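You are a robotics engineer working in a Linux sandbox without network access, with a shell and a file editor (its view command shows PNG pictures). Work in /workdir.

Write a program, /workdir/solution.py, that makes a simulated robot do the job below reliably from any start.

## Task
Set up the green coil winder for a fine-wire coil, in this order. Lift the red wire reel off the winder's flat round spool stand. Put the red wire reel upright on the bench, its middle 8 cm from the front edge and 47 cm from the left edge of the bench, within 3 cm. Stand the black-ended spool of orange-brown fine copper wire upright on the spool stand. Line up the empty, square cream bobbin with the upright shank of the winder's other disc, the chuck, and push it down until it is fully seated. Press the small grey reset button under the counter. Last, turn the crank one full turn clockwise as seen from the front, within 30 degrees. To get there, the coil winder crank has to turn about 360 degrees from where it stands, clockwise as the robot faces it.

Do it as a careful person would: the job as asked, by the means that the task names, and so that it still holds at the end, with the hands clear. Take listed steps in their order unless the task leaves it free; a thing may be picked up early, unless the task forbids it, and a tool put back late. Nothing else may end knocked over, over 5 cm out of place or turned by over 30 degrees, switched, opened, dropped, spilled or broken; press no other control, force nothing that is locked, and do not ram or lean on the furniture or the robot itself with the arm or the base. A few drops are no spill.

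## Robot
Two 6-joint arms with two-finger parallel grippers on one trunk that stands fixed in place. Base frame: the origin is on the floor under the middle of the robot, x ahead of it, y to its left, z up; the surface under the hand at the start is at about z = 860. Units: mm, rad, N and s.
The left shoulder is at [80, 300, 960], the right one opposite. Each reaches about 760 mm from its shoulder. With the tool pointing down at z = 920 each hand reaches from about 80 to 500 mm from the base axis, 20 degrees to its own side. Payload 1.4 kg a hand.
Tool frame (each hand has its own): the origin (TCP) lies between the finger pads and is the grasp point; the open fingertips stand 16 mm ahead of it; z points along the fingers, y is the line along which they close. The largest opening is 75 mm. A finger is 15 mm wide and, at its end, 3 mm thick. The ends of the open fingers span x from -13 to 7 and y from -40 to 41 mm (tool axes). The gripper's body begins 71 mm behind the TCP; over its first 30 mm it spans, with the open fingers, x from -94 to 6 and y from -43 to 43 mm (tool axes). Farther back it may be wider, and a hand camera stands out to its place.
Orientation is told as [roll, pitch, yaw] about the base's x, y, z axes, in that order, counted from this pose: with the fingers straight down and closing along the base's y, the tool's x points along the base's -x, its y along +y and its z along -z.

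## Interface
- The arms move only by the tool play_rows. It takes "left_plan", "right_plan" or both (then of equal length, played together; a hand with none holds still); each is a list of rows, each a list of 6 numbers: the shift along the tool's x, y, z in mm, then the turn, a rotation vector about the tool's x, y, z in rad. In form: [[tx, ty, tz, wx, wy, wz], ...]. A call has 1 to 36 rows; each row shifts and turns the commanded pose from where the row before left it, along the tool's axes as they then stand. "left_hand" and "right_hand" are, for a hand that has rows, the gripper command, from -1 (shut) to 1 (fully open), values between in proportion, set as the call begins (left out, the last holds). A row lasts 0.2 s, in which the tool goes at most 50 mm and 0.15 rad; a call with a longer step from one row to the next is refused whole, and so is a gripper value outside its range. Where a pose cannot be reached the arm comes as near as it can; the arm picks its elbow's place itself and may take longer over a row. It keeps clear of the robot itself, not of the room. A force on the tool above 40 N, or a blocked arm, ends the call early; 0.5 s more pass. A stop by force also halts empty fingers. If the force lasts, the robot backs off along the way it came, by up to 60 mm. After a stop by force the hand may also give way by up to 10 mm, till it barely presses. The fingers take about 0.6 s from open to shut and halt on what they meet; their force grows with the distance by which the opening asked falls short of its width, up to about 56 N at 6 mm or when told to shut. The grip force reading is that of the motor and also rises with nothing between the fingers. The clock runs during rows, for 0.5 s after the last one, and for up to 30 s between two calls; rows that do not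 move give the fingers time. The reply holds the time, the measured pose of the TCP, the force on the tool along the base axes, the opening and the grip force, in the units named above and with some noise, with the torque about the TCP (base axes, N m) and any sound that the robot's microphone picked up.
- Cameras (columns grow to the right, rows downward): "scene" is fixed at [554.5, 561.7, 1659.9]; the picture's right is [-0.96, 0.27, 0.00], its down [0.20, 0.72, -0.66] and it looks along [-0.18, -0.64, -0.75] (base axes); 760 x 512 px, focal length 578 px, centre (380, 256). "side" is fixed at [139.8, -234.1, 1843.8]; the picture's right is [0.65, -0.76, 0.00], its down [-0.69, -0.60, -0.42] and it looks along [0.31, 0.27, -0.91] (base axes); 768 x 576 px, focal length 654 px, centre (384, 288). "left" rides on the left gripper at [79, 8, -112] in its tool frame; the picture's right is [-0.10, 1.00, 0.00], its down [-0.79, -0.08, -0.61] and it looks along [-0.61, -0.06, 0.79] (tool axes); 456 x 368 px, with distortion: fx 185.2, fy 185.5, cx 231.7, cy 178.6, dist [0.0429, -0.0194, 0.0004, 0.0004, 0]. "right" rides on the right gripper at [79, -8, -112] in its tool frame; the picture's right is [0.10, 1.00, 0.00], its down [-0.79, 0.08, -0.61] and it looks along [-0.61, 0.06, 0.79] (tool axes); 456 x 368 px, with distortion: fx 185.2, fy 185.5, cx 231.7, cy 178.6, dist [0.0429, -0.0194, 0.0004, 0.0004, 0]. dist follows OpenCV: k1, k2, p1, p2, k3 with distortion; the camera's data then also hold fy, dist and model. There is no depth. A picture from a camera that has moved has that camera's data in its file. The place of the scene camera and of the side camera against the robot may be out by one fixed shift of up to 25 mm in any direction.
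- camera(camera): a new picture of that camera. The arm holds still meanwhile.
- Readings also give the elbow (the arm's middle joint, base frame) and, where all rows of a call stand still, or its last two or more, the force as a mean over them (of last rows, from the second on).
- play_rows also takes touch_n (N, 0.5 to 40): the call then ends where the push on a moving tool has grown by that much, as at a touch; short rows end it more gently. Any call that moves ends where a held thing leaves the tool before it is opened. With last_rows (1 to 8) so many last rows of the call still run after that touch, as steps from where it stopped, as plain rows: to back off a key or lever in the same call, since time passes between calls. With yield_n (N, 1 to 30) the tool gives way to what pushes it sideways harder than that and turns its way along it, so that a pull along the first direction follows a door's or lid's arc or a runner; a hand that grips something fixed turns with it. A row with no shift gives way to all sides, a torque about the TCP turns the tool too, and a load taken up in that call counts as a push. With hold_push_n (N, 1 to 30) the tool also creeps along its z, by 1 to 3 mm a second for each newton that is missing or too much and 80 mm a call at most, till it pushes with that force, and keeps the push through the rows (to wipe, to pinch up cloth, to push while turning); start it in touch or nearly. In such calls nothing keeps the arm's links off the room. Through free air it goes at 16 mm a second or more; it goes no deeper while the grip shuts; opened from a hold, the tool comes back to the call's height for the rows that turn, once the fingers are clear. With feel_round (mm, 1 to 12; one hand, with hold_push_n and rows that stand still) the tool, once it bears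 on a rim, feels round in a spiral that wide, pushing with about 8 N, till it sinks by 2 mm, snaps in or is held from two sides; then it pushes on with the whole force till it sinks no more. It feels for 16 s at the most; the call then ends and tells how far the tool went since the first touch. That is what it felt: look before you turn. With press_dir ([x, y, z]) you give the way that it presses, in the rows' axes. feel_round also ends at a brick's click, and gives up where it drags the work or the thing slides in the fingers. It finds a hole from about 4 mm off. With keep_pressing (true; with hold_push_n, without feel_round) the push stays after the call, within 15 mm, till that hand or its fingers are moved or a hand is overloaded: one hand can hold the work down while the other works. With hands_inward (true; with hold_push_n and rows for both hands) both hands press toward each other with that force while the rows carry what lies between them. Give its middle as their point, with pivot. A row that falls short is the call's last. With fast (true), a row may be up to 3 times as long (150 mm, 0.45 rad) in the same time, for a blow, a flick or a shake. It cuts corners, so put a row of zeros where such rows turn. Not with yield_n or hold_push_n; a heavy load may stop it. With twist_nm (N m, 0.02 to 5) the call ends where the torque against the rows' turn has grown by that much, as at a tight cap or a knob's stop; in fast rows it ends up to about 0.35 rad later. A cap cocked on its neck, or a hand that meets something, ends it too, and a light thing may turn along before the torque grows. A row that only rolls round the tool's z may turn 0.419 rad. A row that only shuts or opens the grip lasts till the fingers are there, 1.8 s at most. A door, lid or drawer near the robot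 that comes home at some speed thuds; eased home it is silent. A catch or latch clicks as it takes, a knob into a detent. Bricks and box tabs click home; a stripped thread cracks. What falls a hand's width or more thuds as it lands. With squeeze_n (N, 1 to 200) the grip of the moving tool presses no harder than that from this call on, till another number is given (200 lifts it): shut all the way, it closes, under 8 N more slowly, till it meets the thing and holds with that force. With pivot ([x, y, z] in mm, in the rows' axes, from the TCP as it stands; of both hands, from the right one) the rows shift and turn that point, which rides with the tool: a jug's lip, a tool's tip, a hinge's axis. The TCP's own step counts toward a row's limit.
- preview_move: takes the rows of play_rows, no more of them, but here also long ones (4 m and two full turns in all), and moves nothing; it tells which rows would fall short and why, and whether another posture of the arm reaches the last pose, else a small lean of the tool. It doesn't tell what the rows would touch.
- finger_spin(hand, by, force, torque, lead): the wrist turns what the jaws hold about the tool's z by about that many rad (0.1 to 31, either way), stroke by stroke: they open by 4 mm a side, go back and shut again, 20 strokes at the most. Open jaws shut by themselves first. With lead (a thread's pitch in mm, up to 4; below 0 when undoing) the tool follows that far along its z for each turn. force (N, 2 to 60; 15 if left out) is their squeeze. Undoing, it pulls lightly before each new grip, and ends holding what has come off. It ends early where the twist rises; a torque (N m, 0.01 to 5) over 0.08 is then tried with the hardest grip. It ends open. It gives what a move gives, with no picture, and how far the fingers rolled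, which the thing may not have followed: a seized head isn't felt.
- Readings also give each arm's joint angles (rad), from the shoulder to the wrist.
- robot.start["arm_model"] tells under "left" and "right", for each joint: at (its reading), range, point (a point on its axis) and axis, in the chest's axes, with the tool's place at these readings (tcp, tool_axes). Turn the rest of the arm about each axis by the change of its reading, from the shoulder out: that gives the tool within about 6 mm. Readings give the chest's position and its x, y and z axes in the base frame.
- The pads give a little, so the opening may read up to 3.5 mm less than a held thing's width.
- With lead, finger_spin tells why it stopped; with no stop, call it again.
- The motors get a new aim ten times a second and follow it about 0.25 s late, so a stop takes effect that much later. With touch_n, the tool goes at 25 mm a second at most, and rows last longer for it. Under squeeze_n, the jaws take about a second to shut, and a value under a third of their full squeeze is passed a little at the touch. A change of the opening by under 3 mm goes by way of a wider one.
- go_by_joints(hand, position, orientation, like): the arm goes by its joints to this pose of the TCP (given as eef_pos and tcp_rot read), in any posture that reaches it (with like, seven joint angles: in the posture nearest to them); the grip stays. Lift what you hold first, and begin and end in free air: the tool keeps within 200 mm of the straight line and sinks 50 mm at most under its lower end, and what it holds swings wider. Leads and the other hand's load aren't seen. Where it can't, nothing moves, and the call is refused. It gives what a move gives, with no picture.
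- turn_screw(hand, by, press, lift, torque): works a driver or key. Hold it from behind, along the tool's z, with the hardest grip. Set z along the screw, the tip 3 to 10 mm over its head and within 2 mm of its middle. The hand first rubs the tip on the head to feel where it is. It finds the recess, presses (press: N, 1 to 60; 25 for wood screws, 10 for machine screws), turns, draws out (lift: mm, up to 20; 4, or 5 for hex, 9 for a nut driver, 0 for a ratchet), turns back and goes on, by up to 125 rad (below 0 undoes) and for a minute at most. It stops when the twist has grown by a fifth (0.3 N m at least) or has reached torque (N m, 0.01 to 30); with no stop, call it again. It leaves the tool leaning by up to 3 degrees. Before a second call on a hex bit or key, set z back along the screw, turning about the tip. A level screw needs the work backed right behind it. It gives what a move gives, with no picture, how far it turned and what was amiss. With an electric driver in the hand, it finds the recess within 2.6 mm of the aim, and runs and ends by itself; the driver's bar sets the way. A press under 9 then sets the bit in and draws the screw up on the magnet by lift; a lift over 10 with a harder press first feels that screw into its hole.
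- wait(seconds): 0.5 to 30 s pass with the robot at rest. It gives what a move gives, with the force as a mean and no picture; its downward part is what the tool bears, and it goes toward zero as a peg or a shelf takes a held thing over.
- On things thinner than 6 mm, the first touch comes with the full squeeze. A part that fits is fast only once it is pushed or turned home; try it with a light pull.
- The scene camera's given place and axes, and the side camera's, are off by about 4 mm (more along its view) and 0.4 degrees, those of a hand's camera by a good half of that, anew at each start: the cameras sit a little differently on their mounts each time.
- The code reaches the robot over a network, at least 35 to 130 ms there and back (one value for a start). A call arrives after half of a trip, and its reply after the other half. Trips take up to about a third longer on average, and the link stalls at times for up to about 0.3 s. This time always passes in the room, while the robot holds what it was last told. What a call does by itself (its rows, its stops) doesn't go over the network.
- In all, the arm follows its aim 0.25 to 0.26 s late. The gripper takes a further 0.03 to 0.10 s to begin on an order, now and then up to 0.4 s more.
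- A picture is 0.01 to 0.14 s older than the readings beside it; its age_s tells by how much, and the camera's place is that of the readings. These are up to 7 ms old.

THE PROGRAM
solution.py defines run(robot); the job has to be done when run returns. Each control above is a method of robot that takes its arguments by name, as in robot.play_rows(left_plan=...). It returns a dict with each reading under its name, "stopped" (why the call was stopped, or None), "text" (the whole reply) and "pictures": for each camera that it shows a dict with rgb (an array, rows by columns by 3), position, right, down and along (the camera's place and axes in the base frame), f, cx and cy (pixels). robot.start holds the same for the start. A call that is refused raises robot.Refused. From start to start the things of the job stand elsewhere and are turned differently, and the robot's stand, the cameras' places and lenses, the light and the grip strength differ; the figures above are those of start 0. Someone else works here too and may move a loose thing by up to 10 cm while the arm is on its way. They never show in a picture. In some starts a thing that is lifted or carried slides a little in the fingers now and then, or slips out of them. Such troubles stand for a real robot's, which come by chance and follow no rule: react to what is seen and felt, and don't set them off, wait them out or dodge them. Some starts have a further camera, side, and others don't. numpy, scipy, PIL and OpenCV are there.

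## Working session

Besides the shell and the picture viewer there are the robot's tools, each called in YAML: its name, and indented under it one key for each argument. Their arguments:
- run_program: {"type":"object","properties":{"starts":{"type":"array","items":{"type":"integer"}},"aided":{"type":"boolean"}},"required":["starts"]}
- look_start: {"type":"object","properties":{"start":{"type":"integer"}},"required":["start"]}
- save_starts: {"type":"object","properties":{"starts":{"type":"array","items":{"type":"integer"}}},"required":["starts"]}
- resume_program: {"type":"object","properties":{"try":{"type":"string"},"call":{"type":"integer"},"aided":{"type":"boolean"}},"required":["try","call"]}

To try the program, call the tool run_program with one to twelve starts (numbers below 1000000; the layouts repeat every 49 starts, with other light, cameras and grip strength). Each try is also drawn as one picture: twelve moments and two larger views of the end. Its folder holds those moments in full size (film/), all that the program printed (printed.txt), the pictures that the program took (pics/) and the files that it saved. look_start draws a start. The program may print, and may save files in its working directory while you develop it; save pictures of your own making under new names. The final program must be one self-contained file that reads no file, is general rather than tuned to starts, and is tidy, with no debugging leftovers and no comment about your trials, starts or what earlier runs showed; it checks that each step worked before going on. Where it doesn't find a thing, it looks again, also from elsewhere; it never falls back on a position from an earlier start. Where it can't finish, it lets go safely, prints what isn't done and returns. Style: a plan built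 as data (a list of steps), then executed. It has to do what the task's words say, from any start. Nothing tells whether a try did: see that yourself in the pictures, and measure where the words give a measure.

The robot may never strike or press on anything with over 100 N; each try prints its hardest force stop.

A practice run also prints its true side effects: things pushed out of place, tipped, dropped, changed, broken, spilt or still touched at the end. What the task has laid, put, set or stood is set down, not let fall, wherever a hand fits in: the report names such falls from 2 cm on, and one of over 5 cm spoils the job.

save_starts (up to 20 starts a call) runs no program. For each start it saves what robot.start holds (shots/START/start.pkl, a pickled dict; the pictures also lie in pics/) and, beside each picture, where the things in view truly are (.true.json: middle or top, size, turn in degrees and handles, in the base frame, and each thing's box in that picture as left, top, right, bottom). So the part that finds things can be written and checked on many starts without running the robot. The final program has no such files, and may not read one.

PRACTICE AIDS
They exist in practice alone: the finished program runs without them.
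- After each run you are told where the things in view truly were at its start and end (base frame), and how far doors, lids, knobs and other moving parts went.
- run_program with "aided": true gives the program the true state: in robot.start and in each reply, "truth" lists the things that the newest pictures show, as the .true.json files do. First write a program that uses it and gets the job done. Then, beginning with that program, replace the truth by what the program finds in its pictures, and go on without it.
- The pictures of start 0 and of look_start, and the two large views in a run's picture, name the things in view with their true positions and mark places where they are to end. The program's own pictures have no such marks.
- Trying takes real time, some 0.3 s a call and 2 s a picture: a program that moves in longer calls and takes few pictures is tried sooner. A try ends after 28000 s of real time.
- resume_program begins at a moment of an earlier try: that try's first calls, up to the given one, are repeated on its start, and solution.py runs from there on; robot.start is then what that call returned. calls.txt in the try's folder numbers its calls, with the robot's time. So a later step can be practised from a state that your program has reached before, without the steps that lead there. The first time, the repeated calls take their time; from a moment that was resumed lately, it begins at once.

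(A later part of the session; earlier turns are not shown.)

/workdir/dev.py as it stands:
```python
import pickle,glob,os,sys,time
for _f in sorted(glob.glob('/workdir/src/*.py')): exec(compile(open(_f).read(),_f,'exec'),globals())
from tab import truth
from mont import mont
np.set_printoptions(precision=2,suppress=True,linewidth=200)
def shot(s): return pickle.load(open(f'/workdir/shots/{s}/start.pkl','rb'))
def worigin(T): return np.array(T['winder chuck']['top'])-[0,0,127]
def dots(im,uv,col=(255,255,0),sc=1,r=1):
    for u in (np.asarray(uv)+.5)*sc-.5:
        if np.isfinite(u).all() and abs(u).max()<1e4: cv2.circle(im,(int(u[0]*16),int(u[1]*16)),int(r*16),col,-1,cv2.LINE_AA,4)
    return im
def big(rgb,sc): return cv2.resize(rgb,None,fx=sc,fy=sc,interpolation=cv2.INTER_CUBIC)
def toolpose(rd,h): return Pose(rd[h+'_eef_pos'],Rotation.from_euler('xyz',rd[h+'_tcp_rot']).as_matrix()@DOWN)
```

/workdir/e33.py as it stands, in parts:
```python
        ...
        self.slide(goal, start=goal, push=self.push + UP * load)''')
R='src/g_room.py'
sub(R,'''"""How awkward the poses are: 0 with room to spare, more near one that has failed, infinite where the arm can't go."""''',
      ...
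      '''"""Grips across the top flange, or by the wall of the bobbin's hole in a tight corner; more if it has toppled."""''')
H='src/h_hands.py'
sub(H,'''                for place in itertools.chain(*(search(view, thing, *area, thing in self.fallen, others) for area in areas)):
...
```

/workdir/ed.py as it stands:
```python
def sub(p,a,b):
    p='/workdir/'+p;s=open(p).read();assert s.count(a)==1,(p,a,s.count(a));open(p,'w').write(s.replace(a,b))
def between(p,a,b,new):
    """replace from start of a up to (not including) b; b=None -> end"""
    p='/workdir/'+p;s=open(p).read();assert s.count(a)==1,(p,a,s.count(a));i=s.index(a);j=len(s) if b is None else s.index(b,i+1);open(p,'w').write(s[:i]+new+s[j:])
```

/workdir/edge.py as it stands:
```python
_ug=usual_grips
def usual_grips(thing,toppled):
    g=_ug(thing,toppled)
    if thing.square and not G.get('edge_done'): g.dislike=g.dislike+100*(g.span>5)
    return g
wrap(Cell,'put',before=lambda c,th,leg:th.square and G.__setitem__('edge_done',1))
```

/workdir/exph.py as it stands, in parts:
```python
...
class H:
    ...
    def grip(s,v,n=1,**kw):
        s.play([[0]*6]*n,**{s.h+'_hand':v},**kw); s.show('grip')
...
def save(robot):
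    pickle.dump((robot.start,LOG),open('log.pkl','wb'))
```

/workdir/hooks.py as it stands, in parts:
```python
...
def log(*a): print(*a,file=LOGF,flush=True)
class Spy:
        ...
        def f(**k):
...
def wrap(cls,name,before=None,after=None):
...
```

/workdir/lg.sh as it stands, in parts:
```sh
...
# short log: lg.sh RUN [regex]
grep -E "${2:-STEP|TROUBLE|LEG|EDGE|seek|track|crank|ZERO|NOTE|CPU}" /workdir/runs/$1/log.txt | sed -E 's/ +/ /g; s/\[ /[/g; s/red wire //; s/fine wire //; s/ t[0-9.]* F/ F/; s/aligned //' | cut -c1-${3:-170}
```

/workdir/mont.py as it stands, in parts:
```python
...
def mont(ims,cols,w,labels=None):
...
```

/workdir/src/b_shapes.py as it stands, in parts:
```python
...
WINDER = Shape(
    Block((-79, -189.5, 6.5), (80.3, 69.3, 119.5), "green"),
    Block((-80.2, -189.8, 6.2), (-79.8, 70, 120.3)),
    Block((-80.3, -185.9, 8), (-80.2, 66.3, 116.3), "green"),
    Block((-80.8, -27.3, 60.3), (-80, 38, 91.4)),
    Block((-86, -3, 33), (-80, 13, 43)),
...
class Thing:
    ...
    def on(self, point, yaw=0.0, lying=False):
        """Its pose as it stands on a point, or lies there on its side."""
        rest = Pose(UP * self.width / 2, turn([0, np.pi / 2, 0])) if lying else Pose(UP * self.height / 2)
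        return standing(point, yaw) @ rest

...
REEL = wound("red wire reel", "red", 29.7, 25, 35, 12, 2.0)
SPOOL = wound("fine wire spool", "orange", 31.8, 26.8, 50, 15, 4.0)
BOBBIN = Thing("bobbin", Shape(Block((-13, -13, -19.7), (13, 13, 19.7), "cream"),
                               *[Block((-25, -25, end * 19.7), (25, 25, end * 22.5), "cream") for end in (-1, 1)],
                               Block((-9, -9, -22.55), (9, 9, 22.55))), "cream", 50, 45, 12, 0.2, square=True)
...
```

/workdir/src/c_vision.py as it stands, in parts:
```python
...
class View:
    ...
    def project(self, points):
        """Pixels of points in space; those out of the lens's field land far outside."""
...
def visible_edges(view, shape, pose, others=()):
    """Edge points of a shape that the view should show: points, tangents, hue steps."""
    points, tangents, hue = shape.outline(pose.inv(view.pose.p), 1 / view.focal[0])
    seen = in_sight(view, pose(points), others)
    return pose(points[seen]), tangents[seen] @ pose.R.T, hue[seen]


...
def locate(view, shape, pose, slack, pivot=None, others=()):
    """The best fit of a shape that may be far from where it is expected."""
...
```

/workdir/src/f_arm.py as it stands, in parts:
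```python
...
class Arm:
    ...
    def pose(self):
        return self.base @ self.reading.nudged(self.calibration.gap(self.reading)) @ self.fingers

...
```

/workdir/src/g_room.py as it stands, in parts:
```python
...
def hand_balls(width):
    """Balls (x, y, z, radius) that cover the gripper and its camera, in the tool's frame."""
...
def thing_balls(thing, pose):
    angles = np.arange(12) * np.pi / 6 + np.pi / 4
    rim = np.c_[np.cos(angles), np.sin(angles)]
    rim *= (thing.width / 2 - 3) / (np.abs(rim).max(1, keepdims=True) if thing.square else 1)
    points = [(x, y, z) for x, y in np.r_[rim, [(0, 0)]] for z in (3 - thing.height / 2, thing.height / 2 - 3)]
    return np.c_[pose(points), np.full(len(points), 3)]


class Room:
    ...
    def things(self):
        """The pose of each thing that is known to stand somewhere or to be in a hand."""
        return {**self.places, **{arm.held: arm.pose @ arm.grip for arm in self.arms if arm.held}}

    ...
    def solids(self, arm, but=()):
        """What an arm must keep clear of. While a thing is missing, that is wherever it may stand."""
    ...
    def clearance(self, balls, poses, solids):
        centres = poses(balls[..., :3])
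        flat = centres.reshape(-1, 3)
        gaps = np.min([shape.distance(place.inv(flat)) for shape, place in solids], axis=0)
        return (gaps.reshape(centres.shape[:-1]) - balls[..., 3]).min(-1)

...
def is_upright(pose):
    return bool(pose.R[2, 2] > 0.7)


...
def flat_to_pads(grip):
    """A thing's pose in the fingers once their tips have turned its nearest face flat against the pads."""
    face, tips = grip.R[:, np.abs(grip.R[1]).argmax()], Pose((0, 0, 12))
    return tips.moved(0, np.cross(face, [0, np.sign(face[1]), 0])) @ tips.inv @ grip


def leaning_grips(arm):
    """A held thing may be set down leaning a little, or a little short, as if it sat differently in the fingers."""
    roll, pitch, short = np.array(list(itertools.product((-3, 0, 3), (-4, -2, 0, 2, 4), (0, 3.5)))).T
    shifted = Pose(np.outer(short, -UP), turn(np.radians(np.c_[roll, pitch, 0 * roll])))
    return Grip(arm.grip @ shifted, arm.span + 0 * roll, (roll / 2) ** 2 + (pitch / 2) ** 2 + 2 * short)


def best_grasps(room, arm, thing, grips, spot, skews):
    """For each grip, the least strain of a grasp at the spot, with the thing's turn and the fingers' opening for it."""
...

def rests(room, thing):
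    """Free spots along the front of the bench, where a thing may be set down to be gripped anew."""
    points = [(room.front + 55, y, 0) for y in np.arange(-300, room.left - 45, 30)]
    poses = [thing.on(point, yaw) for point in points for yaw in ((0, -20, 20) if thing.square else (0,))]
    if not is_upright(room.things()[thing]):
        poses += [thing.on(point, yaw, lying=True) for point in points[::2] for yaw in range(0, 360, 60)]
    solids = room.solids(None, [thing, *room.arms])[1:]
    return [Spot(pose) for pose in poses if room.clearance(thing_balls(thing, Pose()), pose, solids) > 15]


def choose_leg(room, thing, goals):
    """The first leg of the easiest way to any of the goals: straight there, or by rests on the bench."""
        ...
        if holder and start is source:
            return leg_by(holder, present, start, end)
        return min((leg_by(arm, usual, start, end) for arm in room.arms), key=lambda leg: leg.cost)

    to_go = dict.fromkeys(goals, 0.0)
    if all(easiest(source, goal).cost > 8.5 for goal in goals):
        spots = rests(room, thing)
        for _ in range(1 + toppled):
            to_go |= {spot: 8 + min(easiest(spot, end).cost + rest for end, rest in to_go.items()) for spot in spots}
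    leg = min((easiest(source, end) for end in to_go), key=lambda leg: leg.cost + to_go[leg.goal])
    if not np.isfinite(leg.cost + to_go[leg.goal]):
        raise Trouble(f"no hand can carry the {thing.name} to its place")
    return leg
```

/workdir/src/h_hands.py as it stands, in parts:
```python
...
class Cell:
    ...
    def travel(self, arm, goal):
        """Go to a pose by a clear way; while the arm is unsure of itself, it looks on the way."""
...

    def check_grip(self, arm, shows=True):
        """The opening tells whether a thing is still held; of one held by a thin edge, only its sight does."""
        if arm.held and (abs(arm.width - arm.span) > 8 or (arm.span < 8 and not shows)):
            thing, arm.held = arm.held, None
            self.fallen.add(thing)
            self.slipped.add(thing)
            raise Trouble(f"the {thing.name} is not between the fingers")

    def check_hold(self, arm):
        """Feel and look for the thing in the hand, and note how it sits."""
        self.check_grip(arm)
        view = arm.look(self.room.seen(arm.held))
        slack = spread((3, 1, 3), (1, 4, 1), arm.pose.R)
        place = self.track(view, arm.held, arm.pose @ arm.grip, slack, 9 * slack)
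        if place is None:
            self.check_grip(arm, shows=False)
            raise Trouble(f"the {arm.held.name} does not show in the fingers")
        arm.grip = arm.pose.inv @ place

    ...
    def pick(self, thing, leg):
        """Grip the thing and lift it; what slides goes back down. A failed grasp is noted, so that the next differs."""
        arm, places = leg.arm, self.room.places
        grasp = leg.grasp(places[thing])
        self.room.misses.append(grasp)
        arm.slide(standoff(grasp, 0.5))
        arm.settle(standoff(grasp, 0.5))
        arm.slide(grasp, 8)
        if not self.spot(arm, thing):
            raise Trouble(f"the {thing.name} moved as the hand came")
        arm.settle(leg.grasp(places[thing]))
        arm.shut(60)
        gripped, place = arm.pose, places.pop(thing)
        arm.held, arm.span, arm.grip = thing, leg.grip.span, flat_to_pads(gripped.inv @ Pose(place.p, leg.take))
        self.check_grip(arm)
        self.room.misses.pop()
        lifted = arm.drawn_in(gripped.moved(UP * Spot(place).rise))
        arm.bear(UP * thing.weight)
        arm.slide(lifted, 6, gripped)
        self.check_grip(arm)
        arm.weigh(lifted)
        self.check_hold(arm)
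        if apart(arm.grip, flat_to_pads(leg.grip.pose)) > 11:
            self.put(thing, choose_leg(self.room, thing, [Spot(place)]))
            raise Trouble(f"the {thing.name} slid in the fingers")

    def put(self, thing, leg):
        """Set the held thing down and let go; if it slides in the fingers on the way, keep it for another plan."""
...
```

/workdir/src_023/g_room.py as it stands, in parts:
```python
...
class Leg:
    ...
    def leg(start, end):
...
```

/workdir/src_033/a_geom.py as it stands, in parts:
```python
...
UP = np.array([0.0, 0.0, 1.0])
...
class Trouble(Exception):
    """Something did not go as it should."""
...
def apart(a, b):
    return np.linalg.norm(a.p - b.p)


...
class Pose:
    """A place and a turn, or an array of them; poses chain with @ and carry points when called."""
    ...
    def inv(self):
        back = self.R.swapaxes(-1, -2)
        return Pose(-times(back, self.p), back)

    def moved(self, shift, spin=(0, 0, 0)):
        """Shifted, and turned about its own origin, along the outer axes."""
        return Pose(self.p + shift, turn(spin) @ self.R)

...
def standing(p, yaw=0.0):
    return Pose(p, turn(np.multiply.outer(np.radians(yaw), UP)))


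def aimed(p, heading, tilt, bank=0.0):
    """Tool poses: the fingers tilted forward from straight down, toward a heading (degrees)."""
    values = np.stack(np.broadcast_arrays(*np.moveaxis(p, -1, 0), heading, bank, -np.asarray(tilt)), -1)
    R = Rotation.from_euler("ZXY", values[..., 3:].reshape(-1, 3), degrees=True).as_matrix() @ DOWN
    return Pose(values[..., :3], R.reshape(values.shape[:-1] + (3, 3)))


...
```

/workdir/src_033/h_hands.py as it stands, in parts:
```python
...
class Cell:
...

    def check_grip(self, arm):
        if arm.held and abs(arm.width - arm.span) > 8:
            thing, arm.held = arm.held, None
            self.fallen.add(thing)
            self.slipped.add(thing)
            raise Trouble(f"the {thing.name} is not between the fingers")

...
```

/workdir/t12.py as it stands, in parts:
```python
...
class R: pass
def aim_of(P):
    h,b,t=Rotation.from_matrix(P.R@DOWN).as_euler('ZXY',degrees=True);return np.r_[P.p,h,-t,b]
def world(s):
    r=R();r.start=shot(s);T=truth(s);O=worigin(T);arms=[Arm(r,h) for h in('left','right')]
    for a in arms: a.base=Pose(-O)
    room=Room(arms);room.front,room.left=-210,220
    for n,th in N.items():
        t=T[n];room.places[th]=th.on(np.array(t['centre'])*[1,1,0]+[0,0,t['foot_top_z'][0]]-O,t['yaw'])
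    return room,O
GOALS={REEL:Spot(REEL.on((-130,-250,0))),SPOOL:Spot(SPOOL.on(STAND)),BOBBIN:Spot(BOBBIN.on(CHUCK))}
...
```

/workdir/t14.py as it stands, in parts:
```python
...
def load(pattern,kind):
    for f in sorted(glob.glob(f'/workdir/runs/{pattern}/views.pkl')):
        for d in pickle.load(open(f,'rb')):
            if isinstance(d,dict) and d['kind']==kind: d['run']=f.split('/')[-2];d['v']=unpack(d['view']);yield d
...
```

```bash
cd /workdir; cat t14.py; for s in 183 194 199; do echo == $s; sed -n '/STEP seat/,/STEP press/p' runs/035_start$s/log.txt | sed -E 's/ +/ /g; s/\[ /[/g; s/ t[0-9.]* F/ F/; s/aligned //' | grep -E "LEG|track|open_to 0|TROUBLE" | cut -c1-150 | head -9; done
```

```text
from dev import *
TH={t.name:t for t in (REEL,SPOOL,BOBBIN)}
def unpack(t):
    rgb,free,p,R,focal,centre,lens=t
    v=View(dict(rgb=rgb,right=R[:,0],down=R[:,1],along=R[:,2],position=p,f=focal[0],fy=focal[1],cx=centre[0]+.5,cy=centre[1]+.5,dist=lens));v.free=free.astype(np.float32);return v
def load(pattern,kind):
    for f in sorted(glob.glob(f'/workdir/runs/{pattern}/views.pkl')):
        for d in pickle.load(open(f,'rb')):
            if isinstance(d,dict) and d['kind']==kind: d['run']=f.split('/')[-2];d['v']=unpack(d['view']);yield d
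def crop(v,th,pose,sc=4,draw=True,half=62,img=None):
    c=v.project(pose.p);im=big((v.rgb if img is None else img).astype(np.uint8),sc)
    if draw: dots(im,v.project(visible_edges(v,th.shape,pose,[(WINDER,Pose())])[0]),(255,0,0),sc,1.2)
    x,y=np.clip(c,half,[456-half,368-half]).astype(int);return im[(y-half)*sc:(y+half)*sc,(x-half)*sc:(x+half)*sc][::-1,::-1]
== 183
LEG bobbin left cost 32.9 hand [-18.4 -31.8 23.5 -0. 30. 78. ] grasp [121.1 101. 45.8 -126.8 29.3 78.6] leave [-31.7 18.6 173. -90.4 30. 78. ] to [0. 
 track bobbin sup 0.57 n 96 like 0.00 [133.1 73.8 21.7] yaw 55.0 lean 0.7 moved [-3.1 6.5 -0.9] TRUE mid [134. 68. 22.] yaw 54.0 tilt 0
 track bobbin sup 0.63 n 118 like 0.00 [133.2 73.2 22.2] yaw 54.7 lean 1.0 moved [0.1 -0.7 0.5] TRUE mid [134. 68. 22.] yaw 54.0 tilt 0
 l open_to 0 F[-1.8 1.1 1.2] w1.9 g59.1
 track bobbin sup 0.65 n 114 like 0.00 [131.5 71. 57.1] yaw -125.6 lean 9.6 moved [2.7 -6.9 5.1] TRUE mid [133. 69. 59.] yaw 53.0 tilt 9
LEG bobbin left cost 0.6 hand [-23.2 -35. 22.2 88.9 119.8 87.8] grasp [118.7 106.7 85.9 -135.6 20.7 81. ] leave [-34.9 23.5 171.7 -1.5 119.8 87.8] to 
 track bobbin sup 0.71 n 112 like 0.00 [85.7 29.8 197.6] yaw -98.3 lean 3.8 moved [0. 0.2 0.3] TRUE mid [85. 29. 196.] yaw 81.0 tilt 4
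 track bobbin sup 0.74 n 118 like 0.00 [-3.4 2.1 187. ] yaw -91.0 lean 0.6 moved [-0.2 0. -0.1] TRUE mid [-5. 3. 188.] yaw 89.0 tilt 2
 track bobbin sup 0.71 n 112 like 0.00 [-1.8 0.1 192.1] yaw -90.9 lean 0.7 moved [-0.3 0.4 -0. ] TRUE mid [-2. 0. 193.] yaw 89.0 tilt 2
== 194
LEG bobbin left cost 31.6 hand [-26.4 26.4 23.5 0. 45. -78. ] grasp [84.8 150.8 45.9 7.9 47.5 -78.4] leave [-26.5 26.4 173. 0.1 45. -78. ] to [0. 0. 1
 track bobbin sup 0.65 n 105 like 0.00 [112.3 132.8 19.8] yaw 10.1 lean 0.2 moved [-3.4 3.4 -3. ] TRUE mid [114. 129. 22.] yaw 10.0 tilt 0
 track bobbin sup 0.82 n 148 like 0.00 [112.7 132.9 20.2] yaw 10.2 lean 0.2 moved [0.4 0.1 0.5] TRUE mid [114. 129. 22.] yaw 10.0 tilt 0
 l open_to 0 F[-1. -0.5 2.7] w1.7 g57.6
 track bobbin sup 0.72 n 107 like 0.00 [114.4 134.8 55.4] yaw 9.7 lean 11.0 moved [3.7 -4.4 6.1] TRUE mid [114. 131. 56.] yaw 10.0 tilt 11
LEG bobbin left cost 1.1 hand [-28. 28.2 21. -69.7 114.9 -89.9] grasp [82.5 153.3 81.1 5.7 49.2 -78.9] leave [-28.1 28.2 170.5 -69.6 114.9 -89.9] to [
 track bobbin sup 0.65 n 112 like 0.00 [32.6 73.5 200.8] yaw 2.7 lean 3.9 moved [0. 0.1 0.2] TRUE mid [31. 73. 200.] yaw 2.0 tilt 4
 track bobbin sup 0.66 n 111 like 0.00 [1.1 0.7 189.6] yaw 0.6 lean 0.8 moved [0.1 -0.1 -0. ] TRUE mid [-2. 1. 189.] yaw 0.0 tilt 0
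 track bobbin sup 0.83 n 90 like 0.00 [-0.4 0.6 151.1] yaw 0.1 lean 1.9 moved [-0.9 0.2 -0.1] TRUE mid [-2. 1. 151.] yaw 0.0 tilt 3
== 199
LEG bobbin left cost 31.6 hand [-18.4 31.8 23.5 0. 30. -78. ] grasp [-88.5 111. 46.2 93.4 28.8 -78.4] leave [-32. -18.1 173. 89.5 30. -78. ] to [0. 0.
 track bobbin sup 0.64 n 85 like 0.00 [-60.4 128.3 22.6] yaw 3.6 lean 1.2 moved [-3.1 -2.2 -0.2] TRUE mid [-58. 130. 22.] yaw 2.0 tilt 0
 track bobbin sup 0.42 n 69 like 0.00 [-63.4 130.4 21.2] yaw 2.8 lean 2.6 moved [-3. 2.1 -1.4] TRUE mid [-4. 135. 22.] yaw 14.0 tilt 0
 l open_to 0 F[1. 0.1 -3.3] w0.0 g40.7
 track bobbin sup 0.20 n 36 like 0.00 None TRUE mid [-4. 135. 22.] yaw 14.0 tilt 0
TROUBLE the bobbin is not between the fingers
LEG bobbin left cost 32.2 hand [-18.4 -31.8 23.5 -0. 30. 78. ] grasp [-38. 145.3 46.1 -74. 32. 78.2] leave [-31.7 18.7 173. -90.5 30. 78. ] to [0. 0. 
 track bobbin sup 0.65 n 102 like 0.00 [-5.6 137.7 22.8] yaw 13.2 lean 0.9 moved [-3. 2.6 -0.1] TRUE mid [-4. 135. 22.] yaw 14.0 tilt 0
 track bobbin sup 0.66 n 121 like 0.00 [-4.3 134.9 22.6] yaw 13.6 lean 0.6 moved [1.3 -2.8 -0.2] TRUE mid [-4. 135. 22.] yaw 14.0 tilt 0
```

```bash
cd /workdir; sed -n 1,175p src/c_vision.py
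```

```text
# ---------------------------------------------------------------- pictures

class View:
    """A picture with its camera's pose, and the images that edges are sought in."""

    def __init__(self, picture):
        self.rgb = np.asarray(picture["rgb"], np.float32)
        axes = np.array([picture["right"], picture["down"], picture["along"]], float).T
        self.pose = Pose(picture["position"], nearest_rotation(axes))
        self.focal = np.array([picture["f"], picture.get("fy", picture["f"])])
        self.centre = np.array([picture["cx"], picture["cy"]]) - 0.5
        self.lens = np.array(picture.get("dist", np.zeros(5)), float)
        self.free = np.ones(self.rgb.shape[:2], np.float32)
        soft = cv2.GaussianBlur(self.rgb, (0, 0), 0.7)
        light = cv2.GaussianBlur(self.rgb.mean(2), (0, 0), 3.0) + 15
        hue = soft @ np.array([-0.62, 1.0, -0.38], np.float32)
        self.soft, self.hue = soft, hue / (soft.mean(2) + 15)
        self.hue_slope = np.dstack(slopes(cv2.GaussianBlur(hue, (0, 0), 0.8))) / light[..., None]
        yellow = cv2.GaussianBlur(soft @ np.array([0.5, 0.5, -1.0], np.float32), (0, 0), 0.7)
        gx, gy = slopes(np.dstack([soft / 3 ** 0.5, 2 * yellow]).astype(np.float32))
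        self.tensor = np.dstack([(gx * gx - gy * gy).sum(2), 2 * (gx * gy).sum(2)]) / light[..., None] ** 2

    def project(self, points):
        """Pixels of points in space; those out of the lens's field land far outside."""
        c = self.pose.inv(points)
        xy = c[..., :2] / np.maximum(c[..., 2:], 1e-3)
        x, y = xy[..., 0], xy[..., 1]
        r2 = np.minimum(x * x + y * y, 3.0)
        k1, k2, p1, p2 = self.lens[:4]
        skew = np.stack([2 * p1 * x * y + p2 * (r2 + 2 * x * x), p1 * (r2 + 2 * y * y) + 2 * p2 * x * y], -1)
        return np.clip((xy * (1 + k1 * r2 + k2 * r2 * r2)[..., None] + skew) * self.focal + self.centre, -9e3, 9e3)

    def rays(self, pixels):
        xy = (np.asarray(pixels, float).reshape(-1, 1, 2) - self.centre) / self.focal
        xy = cv2.undistortPoints(xy, np.eye(3), self.lens).reshape(-1, 2)
        return unit(np.c_[xy, np.ones(len(xy))]) @ self.pose.R.T

    def on_level(self, pixels, level):
        rays = self.rays(pixels)
        return self.pose.p + rays * ((level - self.pose.p[2]) / rays[:, 2:])

    def hide_gripper(self, tool, width):
        """Mark the pixels that the camera's own gripper covers."""
        body = [(x, y, z) for x in (7, -94) for y in (-64, 64) for z in (-66, -118)]
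        for corners in (finger(width, -1), finger(width, 1), body):
            pixels = self.project(tool(corners))
            if corners is body:
                pixels = np.r_[pixels, pixels + [0, 400]]
            cv2.fillConvexPoly(self.free, cv2.convexHull(np.round(pixels).astype(np.int32)), 0)
        self.free = cv2.erode(self.free, np.ones((7, 7)))

    def shows(self, paint):
        """How surely each pixel has this paint, from 0 to 1."""
        red, green, blue = np.log(self.soft + 4).transpose(2, 0, 1)
        warm, yellow = red - green, green - blue
        bright = green - np.median(green[self.free > 0])
        margins = {"green": [(-0.1 - warm) / 0.08, (yellow + 0.1) / 0.1, (0.35 - yellow) / 0.1],
                   "red": [(warm - 0.35) / 0.25, (0.4 - yellow) / 0.15],
                   "orange": [(warm - 0.3) / 0.15, (yellow - 0.4) / 0.25, (yellow - warm + 0.1) / 0.25],
                   "cream": [(0.15 - np.abs(warm)) / 0.05, yellow / 0.05, (0.35 - yellow) / 0.1, bright / 0.5]}
        return np.clip(np.min(margins[paint], axis=0), 0, 1) * self.free

    def edge_strength(self, pixels, normals, hue, vivid):
        """How clear the expected edge is at each pixel, about 1 if good. A vivid paint must show its whole step."""
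        nx, ny = normals[..., 0], normals[..., 1]
        tensor, slope = sample(self.tensor, pixels), sample(self.hue_slope, pixels)
        plain = np.sqrt(np.maximum(tensor[..., 0] * (nx * nx - ny * ny) + tensor[..., 1] * 2 * nx * ny, 0)) / 0.08
        across, along = slope[..., 0] * nx + slope[..., 1] * ny, slope[..., 0] * ny - slope[..., 1] * nx
        step = np.maximum(hue * across - 0.7 * np.abs(along), 0)
        painted = np.minimum(plain, step / 0.07) if vivid else plain * np.minimum(step / 0.015, 1)
        return np.where(hue == 0, plain, painted)


def slopes(image):
    return cv2.Scharr(image, -1, 1, 0) / 32, cv2.Scharr(image, -1, 0, 1) / 32


def sample(image, pixels):
    """The image at these pixels, interpolated; zero outside."""
    flat = np.asarray(pixels, np.float32).reshape(-1, 2)
    padded = np.resize(flat, (len(flat) // 1024 + 1, 1024, 2))
    values = cv2.remap(image, padded, None, cv2.INTER_LINEAR).reshape((-1,) + image.shape[2:])
    return values[:len(flat)].reshape(np.shape(pixels)[:-1] + image.shape[2:])


def in_sight(view, points, others):
    """Which of the points are in the picture, and hidden neither by the gripper nor by the other shapes."""
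    seen, sight = sample(view.free, view.project(points)) > 0.99, points - view.pose.p
    for other, place in others:
        seen &= other.hit(place.inv(view.pose.p), unit(sight) @ place.R)[0] > np.linalg.norm(sight, axis=1) - 1
    return seen


def visible_edges(view, shape, pose, others=()):
    """Edge points of a shape that the view should show: points, tangents, hue steps."""
    points, tangents, hue = shape.outline(pose.inv(view.pose.p), 1 / view.focal[0])
    seen = in_sight(view, pose(points), others)
    return pose(points[seen]), tangents[seen] @ pose.R.T, hue[seen]


def pixels_and_normals(view, points, tangents):
    pixels = view.project(points)
    along = unit(view.project(points + 0.5 * tangents) - pixels)
    return pixels, np.stack([-along[..., 1], along[..., 0]], -1)


@dataclass
class Fit:
    pose: Pose
    support: float = 0.0
    count: int = 0
    information: np.ndarray = field(default_factory=lambda: np.zeros((6, 6)))

    @property
    def merit(self):
        return self.support * np.sqrt(self.count)


def fit(views, shape, pose, slack, reaches, pivot=None, others=(), start=None):
    """Move a shape till its edges lie on those in the views.

    slack is the covariance of the shift (mm) and turn (rad, about the pivot) that is to be
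    expected; reaches are the search ranges in pixels, from coarse to fine.
    """
    pivot = pose.p if pivot is None else pivot
    stiffness, result = np.linalg.inv(slack), Fit(pose)
    move = Pose(pivot).gap((start or pose) @ pose.inv @ Pose(pivot))

    def placed():
        return Pose(pivot).moved(move[:3], move[3:]) @ Pose(-pivot) @ pose

    for reach in reaches:
        now, rows, gaps, weights = placed(), [], [], []
        offsets = np.arange(-reach - 0.5, reach + 0.6, 0.5)
        for view in views:
            points, tangents, hue = visible_edges(view, shape, now, others)
            if reach > 3:
                keep = (hue != 0) | (not shape.hues.any())
                points, tangents, hue = points[keep], tangents[keep], hue[keep]
            pixels, normals = pixels_and_normals(view, points, tangents)
            line = pixels[:, None] + offsets[:, None] * normals[:, None]
            strength = view.edge_strength(line, normals[:, None], hue[:, None], shape.hues.sum() < 0)
            strength = strength * (sample(view.free, line) > 0.99)
            low, mid, high = strength[:, :-2], strength[:, 1:-1], strength[:, 2:]
            clear = np.tanh(mid) * ((mid >= low) & (mid > high) & (mid > 0.3))
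            best = np.argmax(clear * np.exp(-(offsets[1:-1] / reach) ** 2), axis=1)
            low, mid, high, clear = (x[np.arange(len(best)), best] for x in (low, mid, high, clear))
            peak = np.clip((high - low) / np.maximum(2 * mid - low - high, 1e-6), -1, 1)
            gaps.append(offsets[best + 1] + 0.25 * peak)
            weights.append(clear)
            pull = np.stack([((view.project(points + d) - pixels) * normals).sum(1) for d in np.eye(3)], 1)
            rows.append(np.c_[pull, np.cross(points - pivot - move[:3], pull)])
        rows, gaps, weights = np.concatenate(rows), np.concatenate(gaps), np.concatenate(weights)
        if len(rows) < 8:
            return Fit(pose)
        step = np.zeros(6)
        for scale in np.geomspace(reach, max(reach / 4, 0.6), 5):
            weight = weights / (1 + ((gaps - rows @ step) / scale) ** 2) ** 2 / max(reach / 2, 1) ** 2
            information = (rows.T * weight) @ rows
            step = np.linalg.solve(information + stiffness, rows.T @ (weight * gaps) - stiffness @ move)
        move += step
        matched = weights * (np.abs(gaps - rows @ step) < 1.0)
        result = Fit(placed(), matched.mean(), int((matched > 0).sum()), information)
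    return result


def guesses(view, shape, pose, slack, pivot=None, others=(), count=4):
    """Poses within the slack at which the shape's outline roughly lies on edges."""
    pivot = pose.p if pivot is None else pivot
    points, tangents, hue = visible_edges(view, shape, pose, others)
    keep = np.flatnonzero((hue != 0) | (not shape.hues.any()))
    if len(keep) < 8:
        return [pose]
```

```bash
cd /workdir; cat > t66.py <<'E'
from t14 import *
ims=[];lab=[]
for run,pics in (('035_start219',(28,29,30)),('035_start199',None)):
    ds=[d for d in load(run,'track') if d['name']=='bobbin']
    for d in ds[:3]:
        v=d['v'];P=Pose(d['p'],d['R']);f=locate(v,BOBBIN.shape,P,d['slack'],P.p+UP*9,[(WINDER,Pose())])
        im=big(v.rgb.astype(np.uint8),3);dots(im,v.project(visible_edges(v,BOBBIN.shape,f.pose,[(WINDER,Pose())])[0]),(255,0,0),3,1.2)
        ims.append(np.ascontiguousarray(im[3*40:3*260,3*120:3*340]));lab.append(f"{run} {d['pic']} {f.support:.2f} {f.count}")
mont(ims,3,500,lab).save('v/edge.png')
E
python t66.py
```

```text
(no output)
```

View /workdir/v/edge.png

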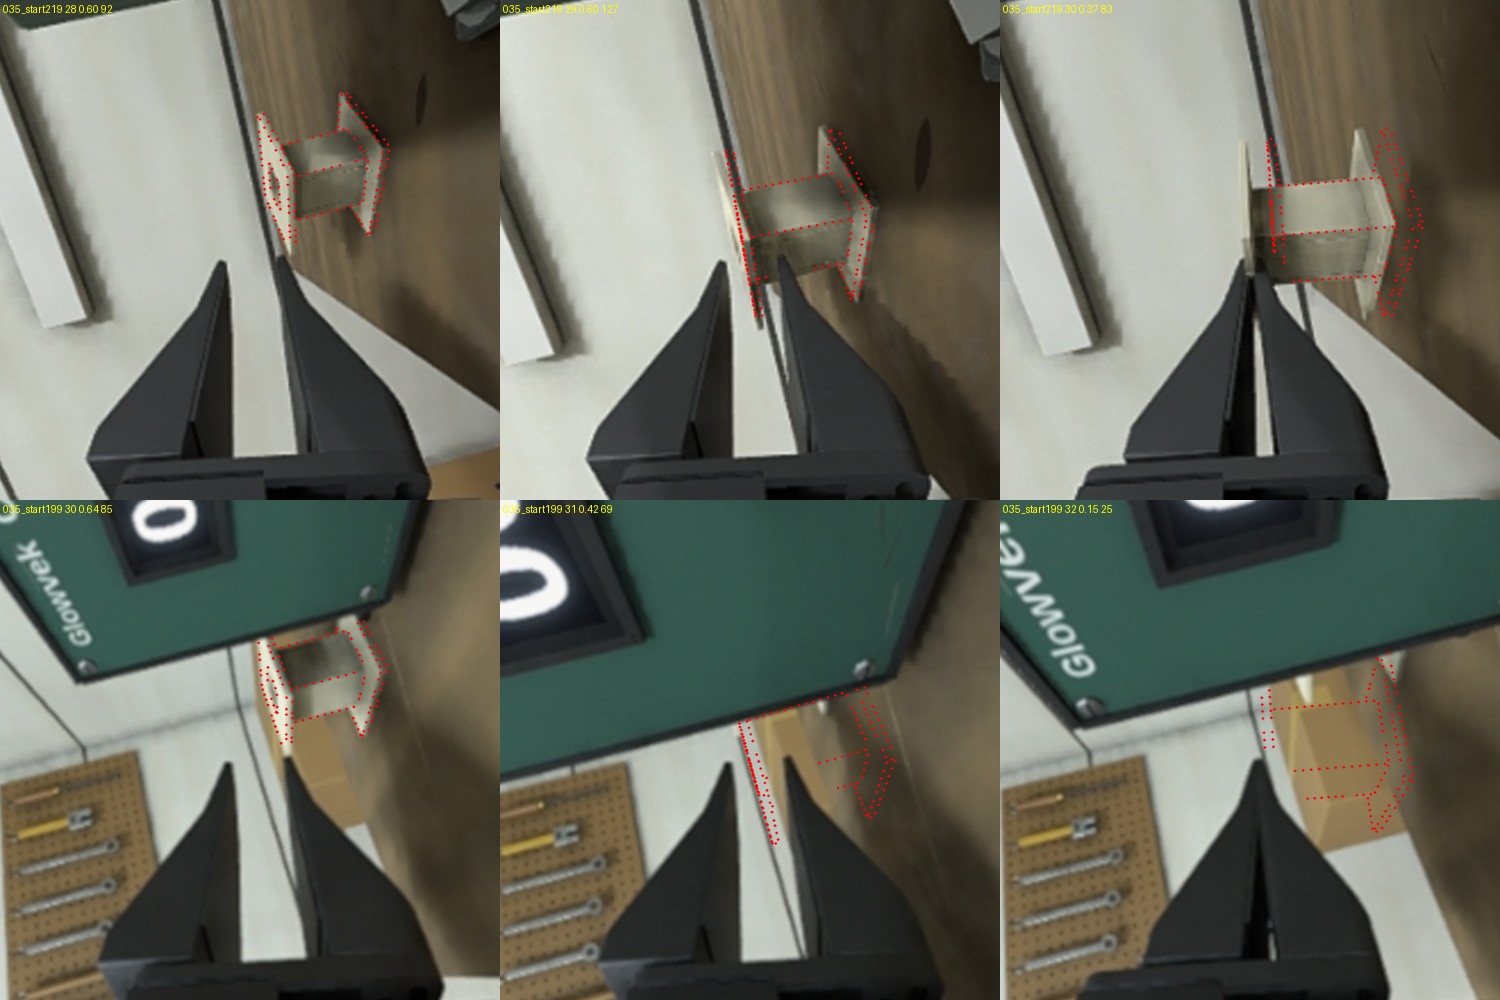

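```bash
cd /workdir; python - <<'E'
from ed import *
sub('src/h_hands.py','''    def check_grip(self, arm, shows=True):
        """The opening tells whether a thing is still held; of one held by a thin edge, only its sight does."""
        if arm.held and (abs(arm.width - arm.span) > 8 or (arm.span < 8 and not shows)):
''','''    def check_grip(self, arm):
        if arm.held and abs(arm.width - arm.span) > min(8, 0.75 * arm.span):
''')
sub('src/h_hands.py','''            self.check_grip(arm, shows=False)
''','')
sub('src/h_hands.py','''        gripped, place = arm.pose, places.pop(thing)
        arm.held, arm.span, arm.grip = thing, leg.grip.span, flat_to_pads(gripped.inv @ Pose(place.p, leg.take))
''','''        gripped, place, expected = arm.pose, places.pop(thing), flat_to_pads(leg.grip.pose)
        along_pads = (gripped.inv(place.p) - leg.grip.pose.p) * [1, 0, 1]
        arm.held, arm.span, arm.grip = thing, leg.grip.span, expected.moved(along_pads)
''')
sub('src/h_hands.py','''apart(arm.grip, flat_to_pads(leg.grip.pose)) > 11''','''apart(arm.grip, expected) > 11''')
E
cat > t67.py <<'E'
from t14 import *
from t12 import world,GOALS,aim_of
room,O=world(23);room.places[REEL]=GOALS[REEL].pose;room.places[SPOOL]=GOALS[SPOOL].pose;room.places.pop(BOBBIN)
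d=[d for d in load('035_start219','track') if d['pic']==46][0]
arm=room.arms[0];hand=aimed(np.array([-149.5,114.7,126.]),3.3,50.7,.7);arm.reading=arm.base.inv@hand
arm.held,arm.span,arm.grip=BOBBIN,50.,hand.inv@Pose(d['p'],d['R'])
print(arm.grip.p,arm.grip.R)
g=leaning_grips(arm);sp=rests(room,BOBBIN)
cs=[best_grasps(room,arm,BOBBIN,g,s,np.zeros(1))[0].min() for s in sp];print(len(sp),np.sort(cs)[:8])
s=[s for s in sp if not is_upright(s.pose) and abs(s.pose.p[1]-120)<1][0]
for spin in range(0,360,90):
    G=Pose(s.pose.p,s.pose.R@standing((0,0,0),spin).R)@arm.grip.inv
    print(spin,aim_of(G),G.R[:,2],arm.room(G),room.clearance(hand_balls(50.),G,room.solids(arm,[BOBBIN,*room.arms])))
E
python t67.py
```

```text
[ 3.16 -2.97 20.72] [[-0.99  0.02 -0.1 ]
 [-0.01 -1.   -0.1 ]
 [-0.1  -0.1   0.99]]
54 [inf inf inf inf inf inf inf inf]
0 [-175.5   118.97   19.82  174.34  -95.75    0.83] [ 0.99 -0.1   0.1 ] -121.8662377619541 -91.88804017770349
90 [-175.5   125.18   23.97   98.33  -14.05  -84.28] [ 0.99 -0.1  -0.1 ] -60.69006962152108 -12.076437686935947
180 [-175.5   121.03   30.18    5.66   84.25   -0.83] [ 0.99  0.1  -0.1 ] 1.960958551590522 -13.071255216825762
270 [-175.5   114.82   26.03   81.67  165.95   84.28] [0.99 0.1  0.1 ] -74.07907161782218 -14.335464691041693
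```

```bash
cd /workdir; python - <<'E'
from ed import *
between('src/g_room.py','def rests(room, thing):','    solids = room.solids(None','''def rests(room, thing, anyhow=False):
    """Free spots along the bench's front to set a thing down for a new grip: flat, or else turned as it is now."""
    points = [(room.front + 55, y, 0) for y in np.arange(-300, room.left - 45, 30)]
    poses = [thing.on(point, yaw) for point in points for yaw in ((0, -20, 20) if thing.square else (0,))]
    now = Pose(R=room.things()[thing].R)
    if anyhow:
        poses = [now.moved(point + UP * (3 - thing_balls(thing, now)[:, 2].min())) for point in points]
    elif not is_upright(now):
        poses += [thing.on(point, yaw, lying=True) for point in points[::2] for yaw in range(0, 360, 60)]
''')
sub('src/g_room.py','''for end, rest in to_go.items()) for spot in spots}
''','''for end, rest in to_go.items()) for spot in spots}
        if holder:
            to_go |= dict.fromkeys(rests(room, thing, anyhow=True), 200.0)
''')
E
cat >> t67.py <<'E'
t0=time.time();l=choose_leg(room,BOBBIN,[GOALS[BOBBIN]]);print(l.cost,l.goal.pose.p,aim_of(Pose(l.goal.pose.p,l.leave)@l.grip.pose.inv),time.time()-t0)
E
python t67.py | tail -1
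cat > anyhow.py <<'E'
def _tip(r,c,th,leg):
    if th.square and not G.get('tipped'):
        G['tipped']=1;a=leg.arm;log('FORCED TIP')
        c.travel(a,aimed(np.array([-150.,120,130]),0,20))
        c.check_hold(a)
        c.put(th,choose_leg(c.room,th,rests(c.room,th,anyhow=True)))
        raise Trouble('test')
if int(os.getcwd().split('start')[-1])%2==0: wrap(Cell,'pick',after=_tip);G['edge_done']=1
E
sed -i '1i import os' anyhow.py; python build.py hooks.py edge.py anyhow.py
```

```text
0.2590033179551271 [-155.    150.     32.77] [-169.17  151.97   48.37    3.3    50.7     0.7 ] 7.642961502075195
1835 lines
```

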